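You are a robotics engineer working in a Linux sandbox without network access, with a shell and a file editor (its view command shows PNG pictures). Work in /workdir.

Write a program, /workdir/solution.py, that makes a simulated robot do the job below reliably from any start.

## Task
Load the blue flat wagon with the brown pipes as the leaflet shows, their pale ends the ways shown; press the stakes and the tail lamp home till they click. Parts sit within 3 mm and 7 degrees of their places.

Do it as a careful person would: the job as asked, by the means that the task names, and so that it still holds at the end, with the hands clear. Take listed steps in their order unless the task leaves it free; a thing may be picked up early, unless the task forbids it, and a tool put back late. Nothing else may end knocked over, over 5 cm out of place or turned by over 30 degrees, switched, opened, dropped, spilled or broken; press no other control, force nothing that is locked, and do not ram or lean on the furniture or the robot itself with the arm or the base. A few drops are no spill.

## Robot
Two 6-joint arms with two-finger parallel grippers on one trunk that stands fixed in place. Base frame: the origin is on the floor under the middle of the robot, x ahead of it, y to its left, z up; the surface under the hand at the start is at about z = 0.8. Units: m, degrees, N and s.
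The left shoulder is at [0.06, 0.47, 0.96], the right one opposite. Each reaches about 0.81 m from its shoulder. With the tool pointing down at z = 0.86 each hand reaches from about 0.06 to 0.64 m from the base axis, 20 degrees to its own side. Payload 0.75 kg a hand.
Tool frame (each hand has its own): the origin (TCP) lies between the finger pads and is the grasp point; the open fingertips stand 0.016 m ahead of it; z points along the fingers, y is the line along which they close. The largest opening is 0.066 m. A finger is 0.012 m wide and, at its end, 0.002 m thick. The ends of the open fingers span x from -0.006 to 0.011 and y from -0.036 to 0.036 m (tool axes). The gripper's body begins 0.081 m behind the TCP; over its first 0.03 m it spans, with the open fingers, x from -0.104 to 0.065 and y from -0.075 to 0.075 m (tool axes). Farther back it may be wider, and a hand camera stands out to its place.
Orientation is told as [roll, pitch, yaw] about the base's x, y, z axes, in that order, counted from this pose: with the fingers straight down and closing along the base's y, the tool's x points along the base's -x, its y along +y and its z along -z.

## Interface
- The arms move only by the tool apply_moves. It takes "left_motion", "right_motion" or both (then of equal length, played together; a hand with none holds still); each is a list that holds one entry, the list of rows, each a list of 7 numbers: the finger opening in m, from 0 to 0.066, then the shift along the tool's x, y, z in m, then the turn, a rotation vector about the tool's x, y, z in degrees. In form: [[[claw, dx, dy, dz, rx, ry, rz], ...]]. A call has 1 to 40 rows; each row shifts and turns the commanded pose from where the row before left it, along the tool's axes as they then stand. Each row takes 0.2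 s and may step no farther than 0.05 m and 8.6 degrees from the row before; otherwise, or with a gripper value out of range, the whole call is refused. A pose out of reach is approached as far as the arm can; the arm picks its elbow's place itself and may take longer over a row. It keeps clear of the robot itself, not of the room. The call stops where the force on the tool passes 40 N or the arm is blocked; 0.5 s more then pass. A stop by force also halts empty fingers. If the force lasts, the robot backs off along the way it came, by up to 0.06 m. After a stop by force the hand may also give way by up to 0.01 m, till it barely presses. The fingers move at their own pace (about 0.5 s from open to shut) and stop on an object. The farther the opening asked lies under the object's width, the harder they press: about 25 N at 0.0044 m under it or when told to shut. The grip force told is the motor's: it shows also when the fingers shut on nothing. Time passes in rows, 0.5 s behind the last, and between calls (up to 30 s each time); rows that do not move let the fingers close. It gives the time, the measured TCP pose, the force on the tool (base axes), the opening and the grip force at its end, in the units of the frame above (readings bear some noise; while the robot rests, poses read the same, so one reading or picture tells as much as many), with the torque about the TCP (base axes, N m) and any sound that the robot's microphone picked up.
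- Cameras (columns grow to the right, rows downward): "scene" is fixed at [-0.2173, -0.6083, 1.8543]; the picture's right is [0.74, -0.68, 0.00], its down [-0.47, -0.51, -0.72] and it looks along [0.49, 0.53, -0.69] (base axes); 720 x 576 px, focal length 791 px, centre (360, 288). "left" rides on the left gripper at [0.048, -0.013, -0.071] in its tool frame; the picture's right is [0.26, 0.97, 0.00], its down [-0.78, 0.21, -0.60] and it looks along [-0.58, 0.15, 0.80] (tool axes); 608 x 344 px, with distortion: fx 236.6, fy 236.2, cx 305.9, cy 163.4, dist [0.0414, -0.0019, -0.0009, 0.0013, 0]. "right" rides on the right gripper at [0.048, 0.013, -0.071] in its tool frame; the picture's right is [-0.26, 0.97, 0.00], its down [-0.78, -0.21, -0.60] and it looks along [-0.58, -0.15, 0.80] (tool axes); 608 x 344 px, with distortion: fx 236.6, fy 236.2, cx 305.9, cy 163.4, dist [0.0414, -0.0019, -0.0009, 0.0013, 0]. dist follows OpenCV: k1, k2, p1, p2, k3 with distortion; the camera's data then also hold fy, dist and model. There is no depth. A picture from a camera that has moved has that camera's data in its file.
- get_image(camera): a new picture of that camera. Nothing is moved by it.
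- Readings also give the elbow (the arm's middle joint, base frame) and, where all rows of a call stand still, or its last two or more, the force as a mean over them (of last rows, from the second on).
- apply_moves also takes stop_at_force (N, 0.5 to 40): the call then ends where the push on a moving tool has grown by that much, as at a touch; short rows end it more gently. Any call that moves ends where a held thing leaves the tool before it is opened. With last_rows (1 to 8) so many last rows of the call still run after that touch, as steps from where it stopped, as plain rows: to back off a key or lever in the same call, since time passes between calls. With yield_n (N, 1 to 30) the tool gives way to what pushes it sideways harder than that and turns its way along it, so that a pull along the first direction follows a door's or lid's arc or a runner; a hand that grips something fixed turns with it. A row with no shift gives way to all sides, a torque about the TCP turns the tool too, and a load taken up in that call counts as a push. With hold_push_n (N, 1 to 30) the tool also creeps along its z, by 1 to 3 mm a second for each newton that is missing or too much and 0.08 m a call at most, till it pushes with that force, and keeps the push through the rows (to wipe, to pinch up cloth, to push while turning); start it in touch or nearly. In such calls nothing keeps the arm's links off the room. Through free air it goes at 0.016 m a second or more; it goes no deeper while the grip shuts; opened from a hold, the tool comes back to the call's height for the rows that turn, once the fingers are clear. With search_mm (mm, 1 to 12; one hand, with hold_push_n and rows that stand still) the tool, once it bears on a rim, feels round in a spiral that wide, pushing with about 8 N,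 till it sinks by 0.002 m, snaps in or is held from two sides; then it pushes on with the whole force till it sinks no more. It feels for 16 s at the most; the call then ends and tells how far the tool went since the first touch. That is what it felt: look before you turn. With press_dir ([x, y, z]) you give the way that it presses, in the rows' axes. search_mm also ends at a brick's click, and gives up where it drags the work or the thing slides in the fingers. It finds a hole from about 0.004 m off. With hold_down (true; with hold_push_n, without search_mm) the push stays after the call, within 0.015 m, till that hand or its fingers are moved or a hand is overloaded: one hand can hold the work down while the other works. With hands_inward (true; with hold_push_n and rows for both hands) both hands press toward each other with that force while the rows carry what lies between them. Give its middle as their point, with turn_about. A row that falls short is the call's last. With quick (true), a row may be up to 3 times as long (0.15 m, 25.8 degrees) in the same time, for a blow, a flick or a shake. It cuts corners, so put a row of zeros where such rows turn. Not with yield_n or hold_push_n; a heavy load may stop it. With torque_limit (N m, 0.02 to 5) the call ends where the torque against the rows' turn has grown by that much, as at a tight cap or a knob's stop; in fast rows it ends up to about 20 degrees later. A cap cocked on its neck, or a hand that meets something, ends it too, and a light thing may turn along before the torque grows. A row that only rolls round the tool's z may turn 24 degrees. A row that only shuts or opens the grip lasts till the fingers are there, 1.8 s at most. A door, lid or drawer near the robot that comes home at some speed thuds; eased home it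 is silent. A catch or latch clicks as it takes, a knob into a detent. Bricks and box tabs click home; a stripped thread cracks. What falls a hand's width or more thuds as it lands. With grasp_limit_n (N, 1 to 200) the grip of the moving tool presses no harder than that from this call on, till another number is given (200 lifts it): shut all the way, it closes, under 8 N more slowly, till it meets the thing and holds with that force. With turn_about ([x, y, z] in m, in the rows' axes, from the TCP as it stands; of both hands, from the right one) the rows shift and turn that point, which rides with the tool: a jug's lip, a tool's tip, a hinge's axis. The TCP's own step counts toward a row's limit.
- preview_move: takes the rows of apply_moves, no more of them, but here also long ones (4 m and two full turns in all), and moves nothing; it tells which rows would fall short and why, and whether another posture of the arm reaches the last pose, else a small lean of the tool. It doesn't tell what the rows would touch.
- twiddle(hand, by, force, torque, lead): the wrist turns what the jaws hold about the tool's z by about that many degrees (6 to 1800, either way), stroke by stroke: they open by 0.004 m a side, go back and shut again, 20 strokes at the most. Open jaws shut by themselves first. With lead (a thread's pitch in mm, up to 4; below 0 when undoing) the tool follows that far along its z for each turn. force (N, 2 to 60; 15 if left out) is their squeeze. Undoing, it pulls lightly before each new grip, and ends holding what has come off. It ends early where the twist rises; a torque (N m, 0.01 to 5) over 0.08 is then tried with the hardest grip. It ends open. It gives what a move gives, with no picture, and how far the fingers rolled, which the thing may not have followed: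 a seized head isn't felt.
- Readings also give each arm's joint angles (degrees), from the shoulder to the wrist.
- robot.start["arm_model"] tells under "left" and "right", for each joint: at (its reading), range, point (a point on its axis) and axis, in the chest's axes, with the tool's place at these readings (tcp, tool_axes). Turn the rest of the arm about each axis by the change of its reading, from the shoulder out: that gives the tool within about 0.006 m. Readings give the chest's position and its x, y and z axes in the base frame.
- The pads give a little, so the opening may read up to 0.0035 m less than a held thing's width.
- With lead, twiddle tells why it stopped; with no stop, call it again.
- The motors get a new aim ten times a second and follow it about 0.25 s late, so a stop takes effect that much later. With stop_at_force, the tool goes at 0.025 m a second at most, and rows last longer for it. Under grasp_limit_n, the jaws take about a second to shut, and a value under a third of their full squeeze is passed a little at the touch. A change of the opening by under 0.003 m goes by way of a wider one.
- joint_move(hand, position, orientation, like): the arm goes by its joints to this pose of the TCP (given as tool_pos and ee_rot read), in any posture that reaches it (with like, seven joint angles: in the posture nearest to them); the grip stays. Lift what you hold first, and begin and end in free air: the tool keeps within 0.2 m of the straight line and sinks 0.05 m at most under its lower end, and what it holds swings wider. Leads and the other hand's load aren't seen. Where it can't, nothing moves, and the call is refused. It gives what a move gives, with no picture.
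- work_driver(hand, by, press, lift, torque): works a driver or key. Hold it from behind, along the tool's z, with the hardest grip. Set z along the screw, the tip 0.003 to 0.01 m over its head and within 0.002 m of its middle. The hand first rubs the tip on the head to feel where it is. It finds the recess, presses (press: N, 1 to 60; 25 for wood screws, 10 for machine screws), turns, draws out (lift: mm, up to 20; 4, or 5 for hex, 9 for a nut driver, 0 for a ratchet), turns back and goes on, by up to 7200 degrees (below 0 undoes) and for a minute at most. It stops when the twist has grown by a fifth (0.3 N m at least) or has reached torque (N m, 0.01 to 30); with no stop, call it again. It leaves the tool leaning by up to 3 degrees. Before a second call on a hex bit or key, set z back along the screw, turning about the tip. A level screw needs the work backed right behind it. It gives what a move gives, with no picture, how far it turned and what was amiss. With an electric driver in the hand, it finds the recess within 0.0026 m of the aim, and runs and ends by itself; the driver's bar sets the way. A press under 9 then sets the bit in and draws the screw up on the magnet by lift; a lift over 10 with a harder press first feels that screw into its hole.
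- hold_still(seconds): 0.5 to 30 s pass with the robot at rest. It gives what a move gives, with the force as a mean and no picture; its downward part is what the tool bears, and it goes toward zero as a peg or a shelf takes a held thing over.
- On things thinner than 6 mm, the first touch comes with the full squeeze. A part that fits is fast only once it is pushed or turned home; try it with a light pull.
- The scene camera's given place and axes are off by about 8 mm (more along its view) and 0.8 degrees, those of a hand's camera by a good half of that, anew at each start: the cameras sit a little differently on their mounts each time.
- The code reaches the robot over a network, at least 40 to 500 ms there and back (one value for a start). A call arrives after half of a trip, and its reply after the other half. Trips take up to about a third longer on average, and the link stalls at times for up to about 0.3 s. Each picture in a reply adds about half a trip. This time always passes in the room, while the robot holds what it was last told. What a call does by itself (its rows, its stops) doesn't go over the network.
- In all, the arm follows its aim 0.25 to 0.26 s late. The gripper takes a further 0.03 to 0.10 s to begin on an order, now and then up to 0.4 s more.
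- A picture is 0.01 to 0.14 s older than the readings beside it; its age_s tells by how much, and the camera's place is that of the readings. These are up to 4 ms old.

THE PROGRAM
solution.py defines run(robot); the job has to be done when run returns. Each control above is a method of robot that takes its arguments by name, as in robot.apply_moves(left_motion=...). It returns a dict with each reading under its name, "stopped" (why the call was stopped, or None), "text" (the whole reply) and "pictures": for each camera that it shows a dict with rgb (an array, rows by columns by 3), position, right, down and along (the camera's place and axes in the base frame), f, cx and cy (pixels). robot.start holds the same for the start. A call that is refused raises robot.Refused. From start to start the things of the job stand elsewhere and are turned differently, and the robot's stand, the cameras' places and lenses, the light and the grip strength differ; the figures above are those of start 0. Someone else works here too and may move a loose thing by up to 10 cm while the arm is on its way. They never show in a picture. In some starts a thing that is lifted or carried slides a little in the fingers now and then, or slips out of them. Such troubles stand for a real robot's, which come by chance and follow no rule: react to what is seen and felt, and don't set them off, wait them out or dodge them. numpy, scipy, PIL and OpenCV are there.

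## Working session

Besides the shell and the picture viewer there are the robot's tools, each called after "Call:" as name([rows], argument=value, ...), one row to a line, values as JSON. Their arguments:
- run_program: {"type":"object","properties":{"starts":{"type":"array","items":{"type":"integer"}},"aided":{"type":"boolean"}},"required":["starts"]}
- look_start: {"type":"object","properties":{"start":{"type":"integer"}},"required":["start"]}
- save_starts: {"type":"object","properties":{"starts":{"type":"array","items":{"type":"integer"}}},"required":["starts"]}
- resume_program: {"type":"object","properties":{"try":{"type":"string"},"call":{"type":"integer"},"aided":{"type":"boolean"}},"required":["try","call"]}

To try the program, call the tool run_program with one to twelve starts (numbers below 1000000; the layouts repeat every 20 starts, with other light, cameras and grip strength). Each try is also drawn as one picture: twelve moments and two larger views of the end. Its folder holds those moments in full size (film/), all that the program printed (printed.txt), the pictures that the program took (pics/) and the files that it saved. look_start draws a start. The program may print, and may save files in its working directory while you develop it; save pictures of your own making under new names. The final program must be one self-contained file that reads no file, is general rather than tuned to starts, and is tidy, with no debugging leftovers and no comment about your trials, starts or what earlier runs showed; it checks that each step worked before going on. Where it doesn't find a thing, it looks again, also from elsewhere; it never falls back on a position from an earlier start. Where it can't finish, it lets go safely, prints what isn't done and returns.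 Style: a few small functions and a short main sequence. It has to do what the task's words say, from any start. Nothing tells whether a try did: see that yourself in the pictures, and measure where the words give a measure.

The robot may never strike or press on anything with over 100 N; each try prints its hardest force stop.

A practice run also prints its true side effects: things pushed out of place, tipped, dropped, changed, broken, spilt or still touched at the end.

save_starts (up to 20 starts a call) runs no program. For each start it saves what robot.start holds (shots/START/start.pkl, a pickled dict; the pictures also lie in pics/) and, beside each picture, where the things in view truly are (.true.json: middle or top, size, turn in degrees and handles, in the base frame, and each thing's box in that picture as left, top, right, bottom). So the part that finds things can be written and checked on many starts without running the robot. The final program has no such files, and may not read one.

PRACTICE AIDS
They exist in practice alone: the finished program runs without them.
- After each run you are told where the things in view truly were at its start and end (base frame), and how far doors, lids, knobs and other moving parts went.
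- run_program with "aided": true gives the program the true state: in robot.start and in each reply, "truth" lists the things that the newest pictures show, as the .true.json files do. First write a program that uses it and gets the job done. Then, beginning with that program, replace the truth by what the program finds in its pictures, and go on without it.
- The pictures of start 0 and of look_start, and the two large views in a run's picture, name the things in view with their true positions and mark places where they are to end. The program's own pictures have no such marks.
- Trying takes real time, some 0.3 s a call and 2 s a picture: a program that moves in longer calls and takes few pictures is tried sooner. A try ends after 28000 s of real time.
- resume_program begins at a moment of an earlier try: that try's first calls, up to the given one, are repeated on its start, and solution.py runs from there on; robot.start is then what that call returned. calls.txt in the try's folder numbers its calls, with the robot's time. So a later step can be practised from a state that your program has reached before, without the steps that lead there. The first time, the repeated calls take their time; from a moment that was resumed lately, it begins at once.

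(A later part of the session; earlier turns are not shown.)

```bash
cd /workdir; cat src/e_parts.py | grep -v '# DBG$'
```

```text
# ---------------------------------------------------------------- the parts (long axis: x)

UPRIGHT = spin("y", -90)
PADS = shift(3.5, 0, 8)
ROLLS, HALF_TURN = spin("x", np.arange(0, 360, 12)), spin("z", np.array([0, 180]))
# The top of half a saddle, as x and z from its middle: hump, groove and shoulder.
SADDLE_TOP = np.array([(0, 6), (4.4, 6), (19, -3.2), (31, 5.5)])
SADDLE_SIDE, RING_TOP, RING_RADIUS, RING_HOLE = 6.9, 5.8, 7.5, 4.5


def rod(radius, start, end):
    return post(0, 0, radius, start, end).at(spin("y", 90))


def rod_outline(eye, radius, start, end, look, ends=(-1, 1), spacing=3.0):
    """The silhouette of a cylinder round the x axis."""
    facing = np.degrees(np.arctan2(eye[2], eye[1]))
    grazing = np.degrees(np.arccos(min(radius / (norm(eye[1:]) + 1e-9), 1)))
    edges = [line(start * X + radius * out, end * X + radius * out, -out, look, int((end - start) / spacing))
             for out in spin("x", facing + np.array([-grazing, grazing]))[:, :3, 1]]
    for side in ends:
        out = spin("x", np.arange(0, 360, 15))[:, :3, 1]
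        rim = (start if side < 0 else end) * X + radius * out
        on_silhouette = (((eye - rim) * out).sum(1) > 0) != (side * (eye - rim)[:, 0] > 0)
        edges.append(edge(rim, np.cross(X, out), -out - side * X, look)[on_silhouette])
    return np.vstack(edges)


def stake_outline(eye):
    return np.vstack([rod_outline(eye, 3.7, -39, 39, YELLOW, (), 2),
                      rod_outline(eye, 3.4, -39.8, 39.8, YELLOW, spacing=100)])


def rod_seam(eye, radius, x, inward, look):
    """The side of a ring round the x axis that faces the eye."""
    out = spin("x", np.degrees(np.arctan2(eye[2], eye[1])) + np.arange(-56, 57, 8))[:, :3, 1]
    return edge(x * X + radius * out, np.cross(X, out), inward, look)


def pipe_outline(eye):
    return np.vstack([rod_outline(eye, 10.45, -75, 60, BROWN, (-1,), 4),
                      rod_outline(eye, 12.6, 62, 75, WOOD, (1,)), rod_seam(eye, 12.6, 62, X, PALE)])


def lamp_outline(eye):
    edges = [rod_outline(eye, 6.85, -12, -3, RED, (-1,), 1.5), rod_outline(eye, 6.85, 5, 7, RED, (1,), 1.5)]
    if abs(eye[0]) < 2.5 * norm(eye[1:]):
        edges += [rod_seam(eye, 6.9, -3, -X, RED), rod_seam(eye, 6.9, 5, X, RED)]
    if eye[0] < 0.6 * norm(eye[1:]):
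        edges.append(rod_outline(eye, 3.2, 10, 12, RED, (1,), 1.5))
    return np.vstack(edges)


def saddle_outline(eye):
    edges, is_above = [], eye[2] > 0
    for end, s in itertools.product((-1, 1), repeat=2):
        is_top = (s * eye[1] < SADDLE_SIDE) == is_above
        profile = SADDLE_TOP if is_top else [(0, -6), (31, -6)]
        inward = unit(np.array([0, -s * abs(eye[2]), (1 - 2 * is_top) * abs(eye[1])]))
        edges += [line((end * x0, SADDLE_SIDE * s, z0), (end * x1, SADDLE_SIDE * s, z1), inward, WOOD,
                       int((x1 - x0) / 2.4)) for (x0, z0), (x1, z1) in zip(profile, profile[1:])]
    for end in (-1, 1):
        rim = circle((38 * end, 0, 0), RING_RADIUS, WOOD, 24)
        is_top = (((eye - rim[:, :3]) * rim[:, 6:9]).sum(1) > 0) == is_above
        rim[:, 2], rim[:, 8] = np.where(is_top, RING_TOP, -6), 0.3 - 0.6 * is_top
        edges.append(rim[abs(rim[:, 0]) > 34])
        if abs(eye[1]) < 2 * abs(eye[2]):
            edges.append(circle((38 * end, 0, RING_TOP if is_above else -6), RING_HOLE, np.negative(WOOD), 24))
        else:
            edges.append(line((45.5 * end, 0, -6), (45.5 * end, 0, RING_TOP), -end * X, WOOD, 6))
    return np.vstack(edges)


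def rod_skin(radius, start, end):
    x, angle = combinations(np.linspace(start, end, int((end - start) / 6) + 2), np.radians(np.arange(0, 360, 36)))
    return np.c_[x, radius * np.cos(angle), radius * np.sin(angle)]


def saddle_skin():
    x, side, level = combinations(np.arange(-45, 46, 2.5), (-1, 1), (0, 0.5, 1))
    half = np.where(abs(x) < 35, SADDLE_SIDE, np.sqrt(np.maximum(RING_RADIUS ** 2 - (abs(x) - 38) ** 2, 0)))
    return np.c_[x, side * half, level * (np.interp(abs(x), *SADDLE_TOP.T) + 6) - 6]


def marks(colour, weight, xs, ys=0, zs=0):
    """Points of a part that have a colour, or with a weight below zero have not."""
    return colour, weight, np.stack(combinations(xs, ys, zs), -1)


def balls(xs, radius):
    return np.stack(combinations(xs, 0, 0, radius), -1)


def holds(places, leans, depths):
    """Poses of a part in the tool frame, with one of its places between the pads."""
    place, lean, depth = combinations(places, leans, depths)
    return shift(3.5, 0, depth) @ spin("y", lean) @ shift(x=-place)


@dataclass(eq=False)
class Kind:
    name: str
    count: int
    width: float
    solids: list
    balls: np.ndarray
    skin: np.ndarray
    outline: object
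    colours: list
    rests: list          # how it stands or lies on a level place, the usual way first
    turns: np.ndarray    # the turns that leave it as it is
    holds: np.ndarray


STAKE = Kind("stake", 4, 8, [rod(4, -40, 40)], balls(np.linspace(-36, 36, 13), 4),
             rod_skin(4, -40, 40), stake_outline,
             [marks("yellow", 1, range(-24, 37, 10)), marks("yellow", -0.5, (-10, 20), (-9, 9))],
             [shift(z=40) @ UPRIGHT, shift(z=4)], (HALF_TURN[:, None] @ ROLLS).reshape(-1, 4, 4),
             holds((0, 12, 24), np.arange(34, 147, 7), (8, 16.5)))
PIPE = Kind("pipe", 6, 21, [rod(10.5, -75, 62), rod(12.7, 62, 75)],
            np.vstack([balls(np.linspace(-66, 54, 13), 10.5), balls(65, 13)]),
            np.vstack([rod_skin(10.7, -75, 62), rod_skin(12.7, 62, 75)]), pipe_outline,
            [marks("brown", 0.8, range(-68, 58, 18), (-5, 5)), marks("brown", -0.5, (-55, -20, 20, 50), (-18, 18)),
             marks("brown", -0.3, (-84, 71)), marks("wood", 0.2, 69, (-6, 0, 6)),
             marks("wood", -0.15, -82, (-6, 0, 6))],
            [shift(z=16), shift(z=11.5)], ROLLS,
            holds((-66, -58, -25, -12, 0, 12, 25, 50), np.r_[-50:51:10, 130:231:10], (8, 12)))
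SADDLE = Kind("saddle", 4, 14.5, [box((-31, 31), (-7, 7), (-6, -3)), box((-9, 9), (-7, 7), (-6, 4)),
                                *[post(x, 0, 7, -6, RING_TOP) for x in (-38, 38)]],
              balls(np.linspace(-39, 39, 11), 6), saddle_skin(), saddle_outline,
              [marks("wood", 0.8, range(-28, 29, 8), (-3, 3), 1), marks("wood", 0.2, (-38, 38), (-5.5, 5.5), 1),
               marks("wood", -0.6, (-30, -10, 10, 30), (-14, 14)), marks("wood", -0.3, (-52, 52))],
              [shift(z=6)], HALF_TURN, holds(0, np.arange(120, 241, 5), (11.5, 13, 14.5)))
LAMP = Kind("lamp", 1, 14, [rod(7, -12, 7), rod(5.5, 7, 9), rod(3.5, 9, 12)], balls((-5, 4), 7), rod_skin(7, -12, 7),
            lamp_outline, [marks("red", 1, (7, 9), (-3, 3), (-3, 3)), marks("red", -0.6, 8, (-13, 13), (-13, 13))],
            [shift(z=12) @ UPRIGHT, shift(z=7)], ROLLS,
            np.vstack([holds(-1, np.arange(34, 147, 7), (8, 10.5)), holds(-1, (34, 41, 48, 132, 139, 146), 13)]))
KINDS = (STAKE, PIPE, SADDLE, LAMP)
REVERSED = shift(x=-13) @ spin("z", 180)  # a pipe the other way round, its brown part in the same place


@dataclass(eq=False)
class Part:
    kind: Kind
    pose: np.ndarray

    def solids(self):
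        return [solid.at(self.pose) for solid in self.kind.solids]

    def balls(self):
        return np.c_[moved(self.pose, self.kind.balls[:, :3]), self.kind.balls[:, 3]]

    def is_on_wagon(self):
        x, y, z = self.pose[:3, 3]
        return abs(x) < 50 and abs(y) < 125 and z > DECK

    def is_standing(self):
        return abs(self.pose[2, 0]) > 0.7

    def roll(self):
        """How far a saddle is rolled over from upright."""
        return np.degrees(np.arctan2(abs(self.pose[2, 1]), self.pose[2, 2])) * (self.kind is SADDLE)

    def width(self):
        return 12 if 45 < self.roll() < 135 else self.kind.width

    def rise(self):
        """How far it has to go straight up to come free."""
        between_stakes = self.is_on_wagon() and self.kind in (PIPE, SADDLE)
        return max(24.0, between_stakes * (STAKE_TOP + 18 - self.pose[2, 3]))

    def opening(self):
        return self.width() + (6 if self.is_on_wagon() or self.kind is SADDLE or self.pose[0, 3] > 80 else 9)

    def edges(self, view, solids, frame):
        """Its outline as a view shows it, in the axes of a frame, and the share that is not hidden."""
        edges = self.kind.outline((inv(self.pose) @ view.pose)[:3, 3])
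        if self.kind is SADDLE and self.is_on_wagon() and self.pose[2, 3] < STAKE_TOP:
            edges[:, 9:] = np.sign(edges[:, 9:10]) * LIGHT
        seen = view.sees(moved(self.pose, edges[:, :3]), solids + self.solids())
        edges, inside = edges[seen], inv(frame) @ self.pose
        edges[:, :3] = moved(inside, edges[:, :3])
        edges[:, 3:9] = (edges[:, 3:9].reshape(-1, 3) @ inside[:3, :3].T).reshape(-1, 6)
        return edges, seen.mean()


def solids_of(parts):
    return [solid for part in parts for solid in part.solids()]


def fit_part(views, part, frame, spread, solids, blurs=COARSE):
    """Fits a part whose pose is as doubtful as `spread` in the axes of `frame`."""
    inside, pose = inv(frame) @ part.pose, frame
    for schedule in (blurs, FINE):
        edges, seen = zip(*[Part(part.kind, pose @ inside).edges(view, solids, pose) for view in views])
        fit = Fit(zip(views, edges), frame, spread, schedule, pose)
        pose = fit.pose
    fit.pose, fit.seen = pose @ inside, max(seen)
    return fit


def fallen_poses(part):
    """Further ways in which a part may lie whose colours show it roughly so."""
    if part.kind is SADDLE:
        return [shift(z=rise) @ part.pose @ spin("x", roll) for roll, rise in ((90, 1.5), (-90, 1.5), (180, 0))]
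    if part.kind is LAMP:
        red_end = moved(part.pose, 8 * X[None])[0] - 13 * Z * part.pose[2, 0]
        return [shift(*red_end) @ spin("z", yaw) @ shift(x=x) for yaw in range(0, 360, 45) for x in (-8, 8)]
    return []


def fit_resting(views, part, spread, solids, slides=(0,), may_have_fallen=False):
    """Fits a part at rest, which may be propped up, or a pipe reversed or farther along."""
    guesses = [(part.pose, 0)]
    if part.kind is PIPE:
        guesses = [(part.pose @ shift(x=x) @ turn, doubt)
                   for turn, doubt in ((np.eye(4), 0), (REVERSED, 3)) for x in slides]
    guesses += [(pose, 6) for pose in fallen_poses(part) if may_have_fallen]
    fits = [(fit_part(views, Part(part.kind, guess), shift(*guess[:3, 3]), spread, solids), doubt)
            for guess, doubt in guesses]
    fit = max(fits, key=lambda pair: pair[0].merit - pair[1])[0]
    if part.kind is LAMP:
        return fit
    freedom = (6, 6, 0.5 if part.is_standing() else 6, *[10 if may_have_fallen else 5] * 3)
    propped = fit_part(views, Part(part.kind, fit.pose), shift(*fit.pose[:3, 3]), freedom, solids)
    return propped if min(propped.merit - fit.merit, propped.support - fit.support) > 6 else fit


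def likeness(maps, kind, poses):
    return sum(weight * evidence(maps, colour, moved(poses, points)).mean(-1)
               for colour, weight, points in kind.colours)


def board_tint(views):
    """The board's colour in one camera, from its brightest and greyest pixels that are not overexposed."""
    points = np.stack(combinations(*[np.arange(*span, 8) for span in BOARD], 0), -1)
    colour = np.vstack([sample(view.logarithm(), view.project(points[view.sees(points, WAGON + [LEAFLET])]))
                        for view in views])
    colour = colour[colour.max(1) < OVEREXPOSED]
    tint = -np.diff(colour[colour.sum(1) > np.median(colour.sum(1))], axis=1)
    return np.median(tint[tint.sum(1) < np.percentile(tint.sum(1), 60)], 0)


def headings(kind):
    return spin("z", np.arange(0, 360 if kind in (PIPE, LAMP) else 180, 5))


def resting_points(solids, radius):
    """Where balls let down over each point of the grid come to rest."""
    points = GRID.reshape(-1, 3) + 180 * Z
    falling = np.arange(len(points))
    while len(falling):
        gaps = distance(points[falling], solids) - radius
        falling = falling[gaps > 0.5]
        points[falling, 2] -= np.maximum(gaps[gaps > 0.5], 1.2)
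    return points


def piled(maps, kind, solids):
    """Poses in which a part would lie on top of other things, wherever its colour shows."""
    along, radius = kind.balls[:, 0], kind.balls[0, 3]
    points = resting_points([solid for solid in solids if solid.extent[:2].max() > 6], radius)
    shows = np.max([evidence(maps, kind.colours[0][0], points + rise * Z) for rise in (0, 12, 24, 36)], 0)
    places = points[(shows > 0.3) & (points[:, 2] < STAKE_TOP + 15)] * (1, 1, 0)
    poses = (shift(*places.T)[:, None] @ headings(kind)).reshape(-1, 4, 4)
    cells = (moved(poses, kind.balls[:, :3]) - GRID[0, 0])[..., :2] / GRID_STEP
    under = sample(np.float32(points[:, 2].reshape(GRID.shape[:2])), cells)
    back, front = np.nonzero(np.outer(along < 0, along > 0))
    slopes = (under[:, front] - under[:, back]) / (along[front] - along[back])
    heights = under[:, back] - slopes * along[back]
    height, slope = (values[np.arange(len(poses)), heights.argmax(1)] for values in (heights, slopes))
    poses = shift(z=height) @ poses @ spin("y", -np.degrees(np.arctan(slope)))
    return poses[(height > radius + 3) & (abs(slope) < 1.2)]


def on_ground(maps, kind, rest):
    """Poses in which a part rests on the board or in a cradle, wherever its colour shows."""
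    colour, _, points = kind.colours[0]
    places = OPEN_GROUND[evidence(maps, colour, OPEN_GROUND + moved(rest, points).mean(0) * Z) > 0.3]
    poses = (shift(*places.T)[:, None] @ headings(kind)[:1 if rest[2, 0] > 0.5 else None] @ rest).reshape(-1, 4, 4)
    cradled = (norm((poses[:, None, :2, 3] - CRADLES) / (5, 35)).min(1) < 1) & (abs(poses[:, 0, 0]) < 0.15)
    return poses[cradled == (rest is kind.rests[0])] if kind is PIPE else poses


def candidates(maps, kind, solids, may_have_fallen):
    """Poses where the colours suit a kind of part, and a bonus for usual ones."""
    colour, _, points = kind.colours[0]
    groups = [(on_ground(maps, kind, rest), 0.15 * (rest[2, 0] > 0.5)) for rest in kind.rests]
    if may_have_fallen:
        groups.append((piled(maps, kind, solids), -0.04))
    bonus = np.concatenate([np.full(len(poses), bonus) for poses, bonus in groups])
    poses = np.concatenate([poses for poses, _ in groups])
    for point in points[[2, -3]]:
        shows = evidence(maps, colour, moved(poses, point[None])[:, 0]) > 0.15
        poses, bonus = poses[shows], bonus[shows]
    return poses, bonus


def search_parts(maps, kind, count, solids, may_have_fallen):
    """Up to `count` parts of a kind that the pictures show."""
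    (poses, bonus), parts = candidates(maps, kind, solids, may_have_fallen), []
    slides = range(-70, 71, 7) if may_have_fallen else (0, -5, 5)
    for _ in range(count + 4):
        scores = likeness(maps, kind, poses) + bonus
        poses, bonus, scores = (values[scores > 0.4] for values in (poses, bonus, scores))
        if len(parts) == count or not len(poses):
            break
        part = Part(kind, poses[scores.argmax()])
        centres = part.balls()[:, :3]
        best = sorted(maps, key=lambda colours: -colours.clearness(centres, colours.view.project(centres)).sum())
        spread = (4, 4, 3, 3, 3, 5) if bonus[scores.argmax()] < 0 else (4, 4, 1, 0.5, 0.5, 5)
        views = [colours.view for colours in best[:3]]
        fit = fit_resting(views, part, spread, solids + solids_of(parts), slides, may_have_fallen)
        if fit.share > max(0.3, 1 - scores.max()) and fit.seen > 0.25:
            part.pose = fit.pose
            parts.append(part)
            for colours in maps:
                colours.erase(part.balls()[:, :3], part.balls()[:, 3])
        apart = distance(poses[:, :3, 3], part.solids()) > 5
        poses, bonus = poses[apart], bonus[apart]
    return parts
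```

```bash
cd /workdir; cat src/f_motion.py src/g_bench.py | grep -v '# DBG$'; sed -n 1,236p src/h_plan.py | grep -v '# DBG$'; sed -n 305,320p src/h_plan.py
```

```text
# ---------------------------------------------------------------- moving among things

def clearance(arm, q, solids, opening=None):
    """The least gap between solids and the arm with what it holds."""
    centres, radii = arm.body(q, opening or max(arm.opening, arm.width))
    if arm.load:
        load = arm.load_balls()
        centres = np.concatenate([centres, moved(arm.tool(q), load[:, :3])], -2)
        radii = np.r_[radii, load[:, 3]]
    return np.minimum((distance(centres, solids, 70.0) - radii).min(-1), 28)


def between(arm, start, end, step=5.0):
    """Joint readings on the way to `end`, so close that no part of the hand skips a step."""
    tools = arm.tool(np.linspace(start, end, 6))
    change = untwist(inv(tools[:-1]) @ tools[1:])
    length = (norm(change[:, :3]) + 2.5 * norm(change[:, 3:])).sum()
    return np.linspace(start, end, int(length / step) + 2)[1:]


def straight(arm, start, end, step=4.0):
    """Joint readings that take the tool along a straight line."""
    change = untwist(inv(start) @ end)
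    count = int((norm(change[:3]) + 2 * norm(change[3:])) / step) + 1
    return arm.solve(start @ twist(np.outer(np.arange(1, count + 1) / count, change)))


def branch_out(arm, goal, is_free):
    """Grows ways from both ends, first straight up and then ever more at random, until they meet."""
    trees, chance = ([[arm.q]], [[goal]]), np.random.default_rng(0)
    for attempt in range(1200):
        own, other = trees[attempt % 2], trees[1 - attempt % 2]
        slack, wildness = min(attempt / 700, 0.6), np.clip((attempt - 8) / 30, 0, 1)
        branch = own[int(len(own) * chance.random() ** (0.6 * wildness + 1e-6))]
        step, turn = wildness * chance.normal(size=(2, 3))
        step = unit(Z + 1.5 * step) * (35 + 30 * wildness * chance.uniform(-1, 1))
        via = arm.solve(shift(*step) @ arm.tool(branch[-1]) @ twist((0, 0, 0, *(7 * turn))))
        if not np.isnan(via[0]) and is_free(branch[-1], via, slack):
            own.append(branch + [via])
            for mate in (other[-1], min(other, key=lambda way: norm(way[-1] - via))):
                if is_free(via, mate[-1], slack):
                    return (own[-1] + mate[::-1])[::-1 if attempt % 2 else 1], slack
    raise Setback("there is no free way")


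def route(arm, goal, solids, margin):
    """Joint readings on a way that keeps clear of solids, less so only near its ends."""
    ends = np.array([arm.q, goal])
    end_gaps, end_places = clearance(arm, ends, solids) - 1.5, arm.tool(ends)[:, :3, 3]

    def is_free(start, end, slack):
        path = between(arm, start, end)
        for q in (path[::-6], path):
            wanted = np.minimum(margin, (end_gaps + 0.15 * norm(arm.tool(q)[:, None, :3, 3] - end_places)).min(1))
            if (clearance(arm, q, solids) < wanted - slack * np.maximum(wanted, 3)).any():
                return False
        return True

    stops, slack = ([arm.q, goal], 0) if is_free(arm.q, goal, 0) else branch_out(arm, goal, is_free)
    legs = []
    while len(stops) > 1:
        far = next(k for k in range(len(stops) - 1, 0, -1) if k == 1 or is_free(stops[0], stops[k], slack))
        legs.append(between(arm, stops[0], stops[far]))
        stops = stops[far:]
    return legs


def travel(arm, goal, solids, margin=16.0):
    """Moves to joint readings, slowly where things are near."""
    if np.isnan(goal[0]):
        raise Setback("the place is out of reach")
    rows = []
    for path in route(arm, goal, solids, margin):
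        gaps, index = clearance(arm, path, solids), -1
        while index < len(path) - 1:
            ahead = gaps[max(index - 4, 0):index + 10].min()
            index += int(np.clip(min(ahead / 4, (len(path) - index) / 2, len(rows) + 2), 1, 7))
            rows.append(path[index])
    arm.follow(np.array(rows))


def viewpoints(arm, target, ranges, solids, margin=16.0):
    """Joint readings from which the camera has a point in the clear part of its picture."""
    length, heading, tilt, roll = combinations(ranges, range(0, 360, 30), range(4, 53, 12), range(0, 360, 20))
    eye = arm.mount[:3, 3]
    sight = shift(*eye) @ spin("z", 15 * arm.side) @ spin("y", -20)
    tool = (shift(*target) @ spin("z", heading) @ spin("y", 180 - tilt) @ spin("z", roll)
            @ shift(z=-length) @ inv(sight))
    q = arm.solve(tool)
    usable = ~np.isnan(q[:, 0]) & (abs(q[:, 3]) < 70) & (abs(q[:, 5]) < 150) & (q[:, 4] > 20) & (q[:, 2] > 32)
    q, tilt = q[usable], tilt[usable]
    free = clearance(arm, q, solids) >= margin
    return q[free], tilt[free]


def steepest_viewpoint(arm, target, length, solids):
    """How awkward the best view of a point from about `length` away is, and its joint readings."""
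    q, tilt = viewpoints(arm, target, length, solids)
    if not len(q):
        return np.inf, np.full(6, np.nan)
    costs = tilt + 0.1 * norm(q - arm.q) + 0.1 * abs(q[:, 3])
    return costs.min(), q[costs.argmin()]


def look_at(arm, target, length, solids):
    travel(arm, steepest_viewpoint(arm, target, length, solids)[1], solids)
    return arm.look()


def rest(arm, solids):
    """Draws the arm back to its own side."""
    goal = joints(arm.side, shift(210, 70 * arm.side, 130) @ spin("y", 180))
    if norm(goal - arm.q) > 5:
        travel(arm, goal, solids)


def find_wagon(arm, other):
    """The arm's first sighting of the wagon, from where it starts or from further places."""
    views = []
    known = other.errors[:2] - other.shoulder[:2] if other.sightings else None
    for x, y, lean in ((None, None, None), (270, 100, 15), (270, 40, 25), (300, 160, 0), (250, -20, 10)):
        if x is not None:
            place = (x, y - 130 * (arm.name == "right"), 1080) - arm.shoulder
            arm.follow(between(arm, arm.q, joints(arm.side, shift(*place) @ spin("y", 180 - lean)), 25))
        views.append(arm.look())
        if len(views) < 2 or not arm.find_fingers(views):
            continue
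        for view in views[::-1]:
            arm.locate(view)
            fit = search_wagon(view, (500, 100), 250) if known is None else search_wagon(view, -known, 70)
            if fit:
                arm.errors[:2] -= fit.pose[:2, 3]
                seen = inv(view.pose) @ fit.pose
                arm.locate(view)
                fit.pose = view.pose @ seen
                arm.calibrate(view, fit)
                return views
    raise Setback(f"the {arm.name} camera does not find the wagon")


def calibrate(arm, views, solids, count):
    """Looks at the wagon from postures as unlike as can be; returns the pictures."""
    for number in range(count):
        ranges = (300,) if number == 0 else (220, 280) if number < 3 else (150, 200, 260)
        q, tilt = viewpoints(arm, (0, -15, DECK), ranges, solids, 27 if number < 3 else 20)
        if not len(q):
            continue
        used = np.array([sighting[0] for sighting in arm.sightings])
        novelty = norm((q[:, None] - used) * (3, 1.5, 1, 1, 1, 0.6)).min(1)
        choice = np.argmax(np.minimum(novelty, 25 + 20 * number) - 0.8 * tilt - 0.1 * norm(q - arm.q))
        travel(arm, q[choice], solids, 20)
        view = arm.look()
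        views.append(view)
        fit = search_wagon(view, (0, 0), 36) if number < 3 else fit_wagon(view, WAGON, (5, 5, 5, 2, 2, 2))
        if fit:
            fit = fit_wagon(view, WAGON + [LEAFLET], (20, 20, 20, 5, 5, 5), fit.pose, FINE)
            if fit.support > 60 and fit.share > 0.35:
                arm.calibrate(view, fit)
    return views



# ---------------------------------------------------------------- knowing where the parts are

LOOKOUTS = [(-125, -70), (-125, 60), (-135, 200), (-135, 340), (80, 30), (80, -80), (-115, -226), (25, -226)]
FURTHER_LOOKOUTS = [(0, -60), (0, 60), (-140, 470), (-70, -130), (90, -180), (-60, 150), (70, 110), (-50, -300),
                    (70, -290)]
UNSEEN_PARTS = box((-200, 110), (-320, 560), (0, 82))


class Bench:
    """The two arms, and the parts as far as they are known."""

    def __init__(self, robot):
        self.left, self.right = self.arms = Arm(robot, "left"), Arm(robot, "right")
        self.loose, self.loaded = [], []
        self.waiting, self.clutter = [], []  # hemmed-in parts left for later; places found to be taken

    def missing(self, kind):
        held = [arm.load for arm in self.arms if arm.load]
        return kind.count - sum(part.kind is kind for part in self.loose + self.loaded + held)

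    def solids(self, without=None):
        return FIXTURES + WAGON + solids_of(part for part in self.loose + self.loaded if part is not without)

    def make_room(self, arm=None, further_solids=()):
        """Draws back all arms but one."""
        for other in self.arms:
            if other is not arm:
                rest(other, self.solids() + list(further_solids))

    def look_at(self, spots, length):
        """Colour maps of spots on the board, each from the arm on its side."""
        maps = []
        for x, y in sorted(spots, key=lambda spot: spot[1] < -150):
            arm = self.right if y < -150 else self.left
            self.make_room(arm)
            with contextlib.suppress(Setback):
                view = look_at(arm, (x, y, DECK * (x == 0)), length, self.solids() + [UNSEEN_PARTS])
                maps.append(ColourMap(view, arm.tint, self.solids()))
        return maps

    def search(self, maps, may_have_fallen):
        """Adds the missing parts that the pictures show."""
        known = np.vstack([(*PIN, DECK, 8), *[part.balls() for part in self.loose + self.loaded]])
        for colours in maps:
            colours.erase(known[:, :3], known[:, 3])
        for kind in filter(self.missing, KINDS if maps else ()):
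            self.loose += search_parts(maps, kind, self.missing(kind), self.solids(), may_have_fallen)

    def find_missing(self, near, may_have_fallen=True):
        """Looks for missing parts, first around a point, then all over the board and from closer by."""
        spots, maps = sorted(LOOKOUTS + FURTHER_LOOKOUTS, key=lambda spot: norm(spot - near[:2])), []
        for length, some in itertools.product((230, 175), (spots[:4], spots[4:9], spots[9:])):
            if any(map(self.missing, KINDS)):
                maps += self.look_at(some, length)
                self.search(maps, may_have_fallen)

    def get_bearings(self):
        """Each arm finds the wagon, learns its own errors and looks over its side of the board."""
        for arm in self.arms:
            arm.take_command()
        maps = []
        for arm, other, count in ((self.left, self.right, 8), (self.right, self.left, 6)):
            rest(other, self.solids() + [UNSEEN_PARTS] if other.sightings else [])
            views = calibrate(arm, find_wagon(arm, other), self.solids() + [UNSEEN_PARTS], count)
            for view in views:
                arm.locate(view)
            arm.tint = board_tint(views)
            maps += [ColourMap(view, arm.tint, self.solids()) for view in views]
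            maps += self.look_at([spot for spot in LOOKOUTS if (spot[1] < -150) == (arm is self.right)], 230)
        self.search(maps, False)
        self.find_missing(np.array((-130, 400)), False)


# ---------------------------------------------------------------- choosing how to hold a part

OUT_OF_REACH, AWKWARD = 1e3, 12.0
JOINT_RESERVE = np.array([3, 4, 7, 3, 4, 4])
APPROACH, TIPPED, NEARLY_SHUT = 32, 40, 0.3
PLAIN, ASKEW, TOWED = "plain", "askew", "towed"
CHANCE = np.random.default_rng(0)


def tip_hidden(arm, holds):
    """By how many degrees a stake's lower end is outside the part of the picture that the fingers leave clear."""
    x, _, z = (moved(holds, -36 * X[None])[:, 0] - arm.mount[:3, 3]).T
    return np.clip(abs(np.degrees(np.arctan2(-x, z)) - 13) - 7, 0, 12)


def mishap_costs(arm, holds):
    """Holds like those that have just failed are avoided."""
    return sum(0.5 + 1.5 * (norm(untwist(inv(hold) @ holds)) < 15) for hold in arm.failed_holds)


def hold_costs(arm, kind):
    """What speaks against each hold: the part off balance, hard to see or near the palm."""
    palm = arm.balls[arm.balls[:, 4] == 0]
    gap = (distance(moved(inv(kind.holds), palm[:, :3]), kind.solids, 60.0) - palm[:, 3]).min(1)
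    pads = (inv(kind.holds) @ PADS)[:, :3, 3]
    costs = OUT_OF_REACH * (gap < 4) + 0.03 * abs(pads[:, 0]) + 0.3 * abs(pads[:, 2])
    if kind is STAKE:
        costs += 0.5 * tip_hidden(arm, kind.holds) + 4 * (arm.name == "right")
    if kind is PIPE:
        costs += 3 * np.maximum(-kind.holds[:, 2, 0] * np.sign(kind.holds[:, 0, 0]) - 0.3, 0)
    return costs + mishap_costs(arm, kind.holds)


def tool_costs(arm, tools, openings, rise, solids, leeway=0.0, reserve=JOINT_RESERVE):
    """How awkward it is to have the tool at each pose, and on its way there and back."""
    tilt = np.degrees(np.arccos(np.clip(-tools[..., 2, 2], -1, 1)))
    costs, usable, crowding = np.square(tilt / 45), tilt < 70, np.zeros(tilt.shape)
    doubt = np.clip(np.r_[10 - arm.balls[:, 2], np.full(11, 200)] / 30, 0, 8)
    for stage, tool in enumerate([tools, shift(z=rise) @ tools, tools @ shift(z=-15), tools @ shift(z=-APPROACH)]):
        q = arm.solve(tool[usable], reserve)
        usable[usable] = reached = ~np.isnan(q[:, 0])
        q = q[reached]
        centres, radii = arm.body(q, np.broadcast_to(openings, tilt.shape)[usable])
        gaps = distance(centres, solids, 60.0) - radii - doubt
        strain = np.square(np.maximum(60 - q[:, 2], 0) / 15) + np.square(np.maximum(30 - q[:, 4], 0) / 12)
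        costs[usable] += (strain + np.square(q[:, 3] / 70) + np.square(q[:, 5] / 150)) / 2 * (stage < 2)
        crowding[usable] = np.maximum(crowding[usable], np.exp(-np.minimum(gaps, 20) / 2).sum(1) / 2)
        usable[usable] = gaps.min(1) > 0.3 - leeway
    return np.where(usable, costs + crowding, OUT_OF_REACH)


def reach_costs(arm, part, solids, holds, *slack):
    """For each hold, how awkward it is to have a part at its place, and its best pose there."""
    poses = part.pose @ part.kind.turns
    costs = tool_costs(arm, poses[:, None] @ inv(holds), part.opening(), part.rise(), solids, *slack)
    return costs.min(0), poses[costs.argmin(0)]


def reaches(arms, part, solids):
    return [reach_costs(arm, part, solids, part.kind.holds) for arm in arms]


@dataclass(eq=False)
class Move:
    """One arm takes a part, which it thinks of as being at `source`, and puts it at `target`."""
    cost: float
    arm: Arm
    part: Part
    hold: np.ndarray
    source: np.ndarray
    target: Part
    opening: float
    manner: str = PLAIN


def best_move(arms, part, picks, target, places):
    moves = []
    for arm, (pick, sources), (place, _) in zip(arms, picks, places):
        costs = pick + place + hold_costs(arm, part.kind)
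        best = costs.argmin()
        moves.append(Move(costs[best], arm, part, part.kind.holds[best], sources[best], target, part.opening()))
    return min(moves, key=lambda move: move.cost)


def layovers(part, solids, count=8):
    """Free places where a part can be put down and taken up anew."""
    kind, is_lying = part.kind, not part.is_standing()
    x, y, yaw = combinations(range(-170, -84, 14), [*range(-120, 71, 14), 420, 500], range(0, 360, 30))
    fitting = {STAKE: is_lying & (yaw < 180), PIPE: yaw == 90, SADDLE: yaw < 180, LAMP: is_lying | (yaw == 0)}[kind]
    poses = shift(x, y) @ spin("z", yaw) @ kind.rests[-1]
    if kind is LAMP:
        poses[yaw == 0] = (shift(x, y) @ kind.rests[0])[yaw == 0]
    poses = poses[fitting]
    if kind is PIPE:
        poses = np.concatenate([shift(*np.transpose(CRADLES), 16) @ spin("z", 90), poses])
    centres = moved(poses, kind.balls[:, :3])
    gaps = (distance(centres, [solid for solid in solids if solid not in GROUND]) - kind.balls[:, 3]).min(1)
    free = (gaps > 10) & (centres[..., 0] - kind.balls[:, 3] > BOARD[0][0]).all(1)
    chosen = []
    for pose in poses[free][np.argsort(-np.minimum(gaps[free], 22), kind="stable")]:
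        if all(norm((pose - other)[:3, 3]) + 60 * norm((pose - other)[:3, 0]) > 45 for other in chosen):
            chosen.append(pose)
    return [Part(kind, pose @ turn) for pose in chosen[:count] for turn in HALF_TURN[:1 + (kind is PIPE)]]


def squared(kind, holds):
    """Holds as they become when the pads shut and turn the part flat to them."""
    across = holds[:, :3, :3] @ np.vstack([kind.turns[:, :3, 1], Z, -Z]).T
    nearest = across[np.arange(len(holds)), :, across[:, 1].argmax(1)]
    turns = unit(np.cross(nearest, Y)) * np.degrees(np.arccos(np.minimum(nearest[:, 1:2], 1)))
    return PADS @ twist(np.c_[0 * turns, turns]) @ inv(PADS) @ holds


def pinch_poses(part, settings):
    place, heading, roll, lean, depth = settings.T
    return (shift(*moved(part.pose, np.outer(place, X)).T) @ spin("z", heading) @ spin("x", roll)
            @ spin("y", 180 + lean) @ shift(-3.6, 0, -depth))


def pinches(part, settings):
    """Tool poses that meet a part askew, the opening that each needs, and how unsure its hold is."""
    tools, (place, _, roll, _, depth) = pinch_poses(part, settings), settings.T
    x, y, z = np.moveaxis(moved(inv(tools) @ part.pose, part.kind.skin), -1, 0)
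    low, high = finger_section(z)[:2]
    inside = np.minimum(np.minimum(x - low, high - x), 15 - z)
    sides = [(np.where(chosen, y, 20).min(1), np.where(chosen, y, -20).max(1))
             for chosen in (inside > -2, (inside > 2) & (z > -8), (inside > 4) & (z > -8))]
    width, gripped, well_gripped = np.diff(sides, axis=1)[:, 0]
    tools = tools @ shift(y=np.mean(sides[0], 0))
    tips = (moved(tools, np.array([(3.6, 0, 16)]))[:, 0, 2]
            - 4.8 * abs(tools[:, 2, 0]) - (width / 2 + 4) * abs(tools[:, 2, 1]))
    skew = tools[:, :3, 1] @ part.pose[:3, 0]
    shortfalls = [part.width() - gripped, 2 * (0.7 - tips), (part.roll() > TIPPED) * (15.5 - depth),
                  (part.kind is not SADDLE) * (depth + part.width() / 7 - 15.5), (abs(place) - 69) / 2,
                  (part.kind is PIPE) * abs(skew) / 0.1]
    doubts = ((skew / 0.38) ** 4 + np.square(roll / 20) + np.square(width - gripped) / 6
              + np.clip(part.width() - well_gripped, 0, 4) + np.square(np.maximum(shortfalls, 0)).sum(0))
    return tools, abs(width) + 5, doubts


def finger_skin():
    """Points on the outer faces of the shut fingers."""
    z, share, side = combinations(np.arange(-62, 0, 2.5), np.linspace(-0.2, 1.2, 8), (-1, 1))
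    low, high, inner, outer = finger_section(z)
    is_outer = abs(share - 0.5) < 0.6
    return np.c_[low + (high - low) * np.clip(share, 0, 1), side * np.where(is_outer, outer, (inner + outer) / 2), z]


def tight_costs(arm, tools, openings, part, solids):
    """Tool costs where room is short: board and leaflet may be grazed, but a light push tips the wagon."""
    grazed = {GROUND[0]: GROUND[0].at(shift(z=-4)), LEAFLET: LEAFLET.at(shift(y=7))}
    costs = tool_costs(arm, tools, openings, part.rise(), [grazed.get(solid, solid) for solid in solids], 9)
    usable, skin = costs < OUT_OF_REACH, finger_skin()
    skin = skin + np.multiply.outer(np.broadcast_to(openings, costs.shape)[usable] / 2, np.sign(skin) * Y)
    for weight, things in ((10, WAGON), (4, CHOCKS)):
        costs[usable] += weight * np.exp(-distance(moved(tools[usable], skin), things, 12.0).min(1) / 1.5)
    return costs


def best_pinches(arm, part, solids, count=6000, spreads=(6, 5, 4, 3, 2, 1.5, 1, 0)):
    """Costs, holds and openings of good pinches, found by trying many and varying the best."""
    kind = part.kind
    settings = (0, 0, 0, 0, 13.5) + (kind.skin[:, 0].max(), 180, 36, 60, 5) * CHANCE.uniform(-1, 1, (100 * count, 5))
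    tools = pinch_poses(part, settings)
    usable = (abs(tools[:, :3, 1] @ part.pose[:3, 0]) < 0.7) & ~np.isnan(arm.solve(tools, JOINT_RESERVE)[:, 0])
    if not usable.any():
        return np.array([OUT_OF_REACH]), kind.holds[:1], [WIDE_OPEN]
    settings = settings[usable][:4 * count]
    settings = settings[np.argsort(pinches(part, settings)[2])[:count]]
    for spread in spreads:
        tools, openings, doubts = pinches(part, settings)
        holds = inv(tools) @ part.pose
        overhead = distance(moved(tools @ squared(kind, holds), kind.balls[:, :3]) + 38 * Z, solids)
        costs = doubts + np.maximum(9 - overhead, 0).sum(1) / 8 + tight_costs(arm, tools, openings, part, solids)
        best = np.argsort(costs + mishap_costs(arm, holds))[:count // 100]
        changes = spread * np.array([0.6, 1.5, 1, 1, 0.3]) * CHANCE.normal(size=(25, len(best), 5))
        settings = np.vstack([settings[best], *(settings[best] + changes)])
    return costs[best], holds[best], openings[best]


def dig_out(bench, part, solids, extra):
    """The best move that pinches a hemmed-in or fallen part askew and puts it in the open."""
    moves, leeway = [], 3.5 if part.roll() > TIPPED else 1.5
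    picks = [best_pinches(arm, part, solids) for arm in bench.arms]
    for spot in layovers(part, solids + bench.clutter, 40):
        later = least_effort(bench, spot, solids + extra) + abs(spot.pose[1, 3]) / 300
        for (arm, (costs, holds, openings)), target in itertools.product(zip(bench.arms, picks), tipping(part, spot)):
            totals = costs + later + reach_costs(arm, target, solids, squared(part.kind, holds), leeway)[0]
            totals += mishap_costs(arm, holds)
            best = totals.argmin()
            moves.append(Move(totals[best], arm, part, holds[best], part.pose, target, openings[best], ASKEW))
    return min(moves, key=lambda move: move.cost, default=None)


def hooks(arm, part, solids, count=300000):
    """Costs and tool poses of good ways to set the shut fingertips into a saddle's eye or behind a pipe's end."""
    end, way = CHANCE.choice((-1, 1), (2, count))
    place, rise, least_lean = (38, 5, 16) if part.kind is SADDLE else (84, 8, 0)
    heading, roll, lean = CHANCE.uniform((-180, -35, least_lean), (180, 35, 50), (count, 3)).T
    tools = shift(z=rise) @ pinch_poses(part, np.c_[place * end, heading, roll, way * lean, np.full(count, 16)])
    if part.kind is SADDLE:
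        tools, doubts = tools @ shift(x=3.2 * way), np.square(roll / 30) + np.square(np.maximum(24 - lean, 0) / 8)
    else:
        flanks = moved(inv(part.pose) @ tools, np.array([(-4, 0, 8), (10, 0, 8), (3.5, -6, 8), (3.5, 6, 8)]))
        doubts = np.square(np.maximum(79 - (end[:, None] * flanks[..., 0]).min(1), 0))
    usable = np.flatnonzero(~np.isnan(arm.solve(tools, JOINT_RESERVE)[:, 0]))[:12000]
    tools, doubts = tools[usable], doubts[usable]
    costs = doubts + mishap_costs(arm, inv(tools) @ part.pose) + tight_costs(arm, tools, NEARLY_SHUT, part, solids) / 2
    best = np.argsort(costs)[:400]
    return costs[best], tools[best]


def can_slide(part, spot, solids):
    balls = np.linspace(part.balls(), spot.balls(), 6)
    gaps = (distance(balls[..., :3], [solid for solid in solids if solid is not GROUND[0]]) - balls[..., 3]).min(1)
    return gaps.min() > min(gaps[0] - 0.5, 0) and BOARD[0][0] + 12 < spot.pose[0, 3] < BOARD[0][1] - 12


def tow_costs(arm, part, tools, step, solids):
    """What speaks against a step: a saddle's eye must stay over the board, and a pipe can only be pushed."""
    tips = moved(tools, 16 * Z[None])[:, 0]
    if part.kind is SADDLE:
        is_wrong = tips[:, 0] + max(step[0, 3], 0) > BOARD[0][1] - 4
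    else:
        is_wrong = (tips - part.pose[:3, 3]) @ step[:3, 3] > 0
    vias = np.linspace(np.eye(4), step, 5)[1:]
    on_the_way = [tight_costs(arm, via @ tools, NEARLY_SHUT, part, solids) for via in vias]
    return np.max(on_the_way, 0) / 2 + OUT_OF_REACH * is_wrong + norm(step[:3, 3]) / 40


def pinch_effort(bench, part, solids):
    return min(best_pinches(arm, part, solids, 1500, (6, 4, 2, 0))[0].min() for arm in bench.arms)




def leaflet():
    """The parts at their places on the wagon, in the order of the leaflet's steps."""
    steps = [Part(STAKE, shift(x, y, STAKE_TOP - 40) @ UPRIGHT) for x, y in SOCKETS]
    for layer, pale_way in enumerate((-90, 90, -90)):
        height = 67.6 + 26.6 * layer
        steps += [Part(PIPE, shift(x, 0, height) @ spin("z", pale_way)) for x in (19, -19)]
        if layer < 2:
            steps += [Part(SADDLE, shift(0, y, height + 16.5)) for y in (-42, 42)]
    return steps + [Part(LAMP, shift(*PIN, DECK + 13) @ UPRIGHT)]
```

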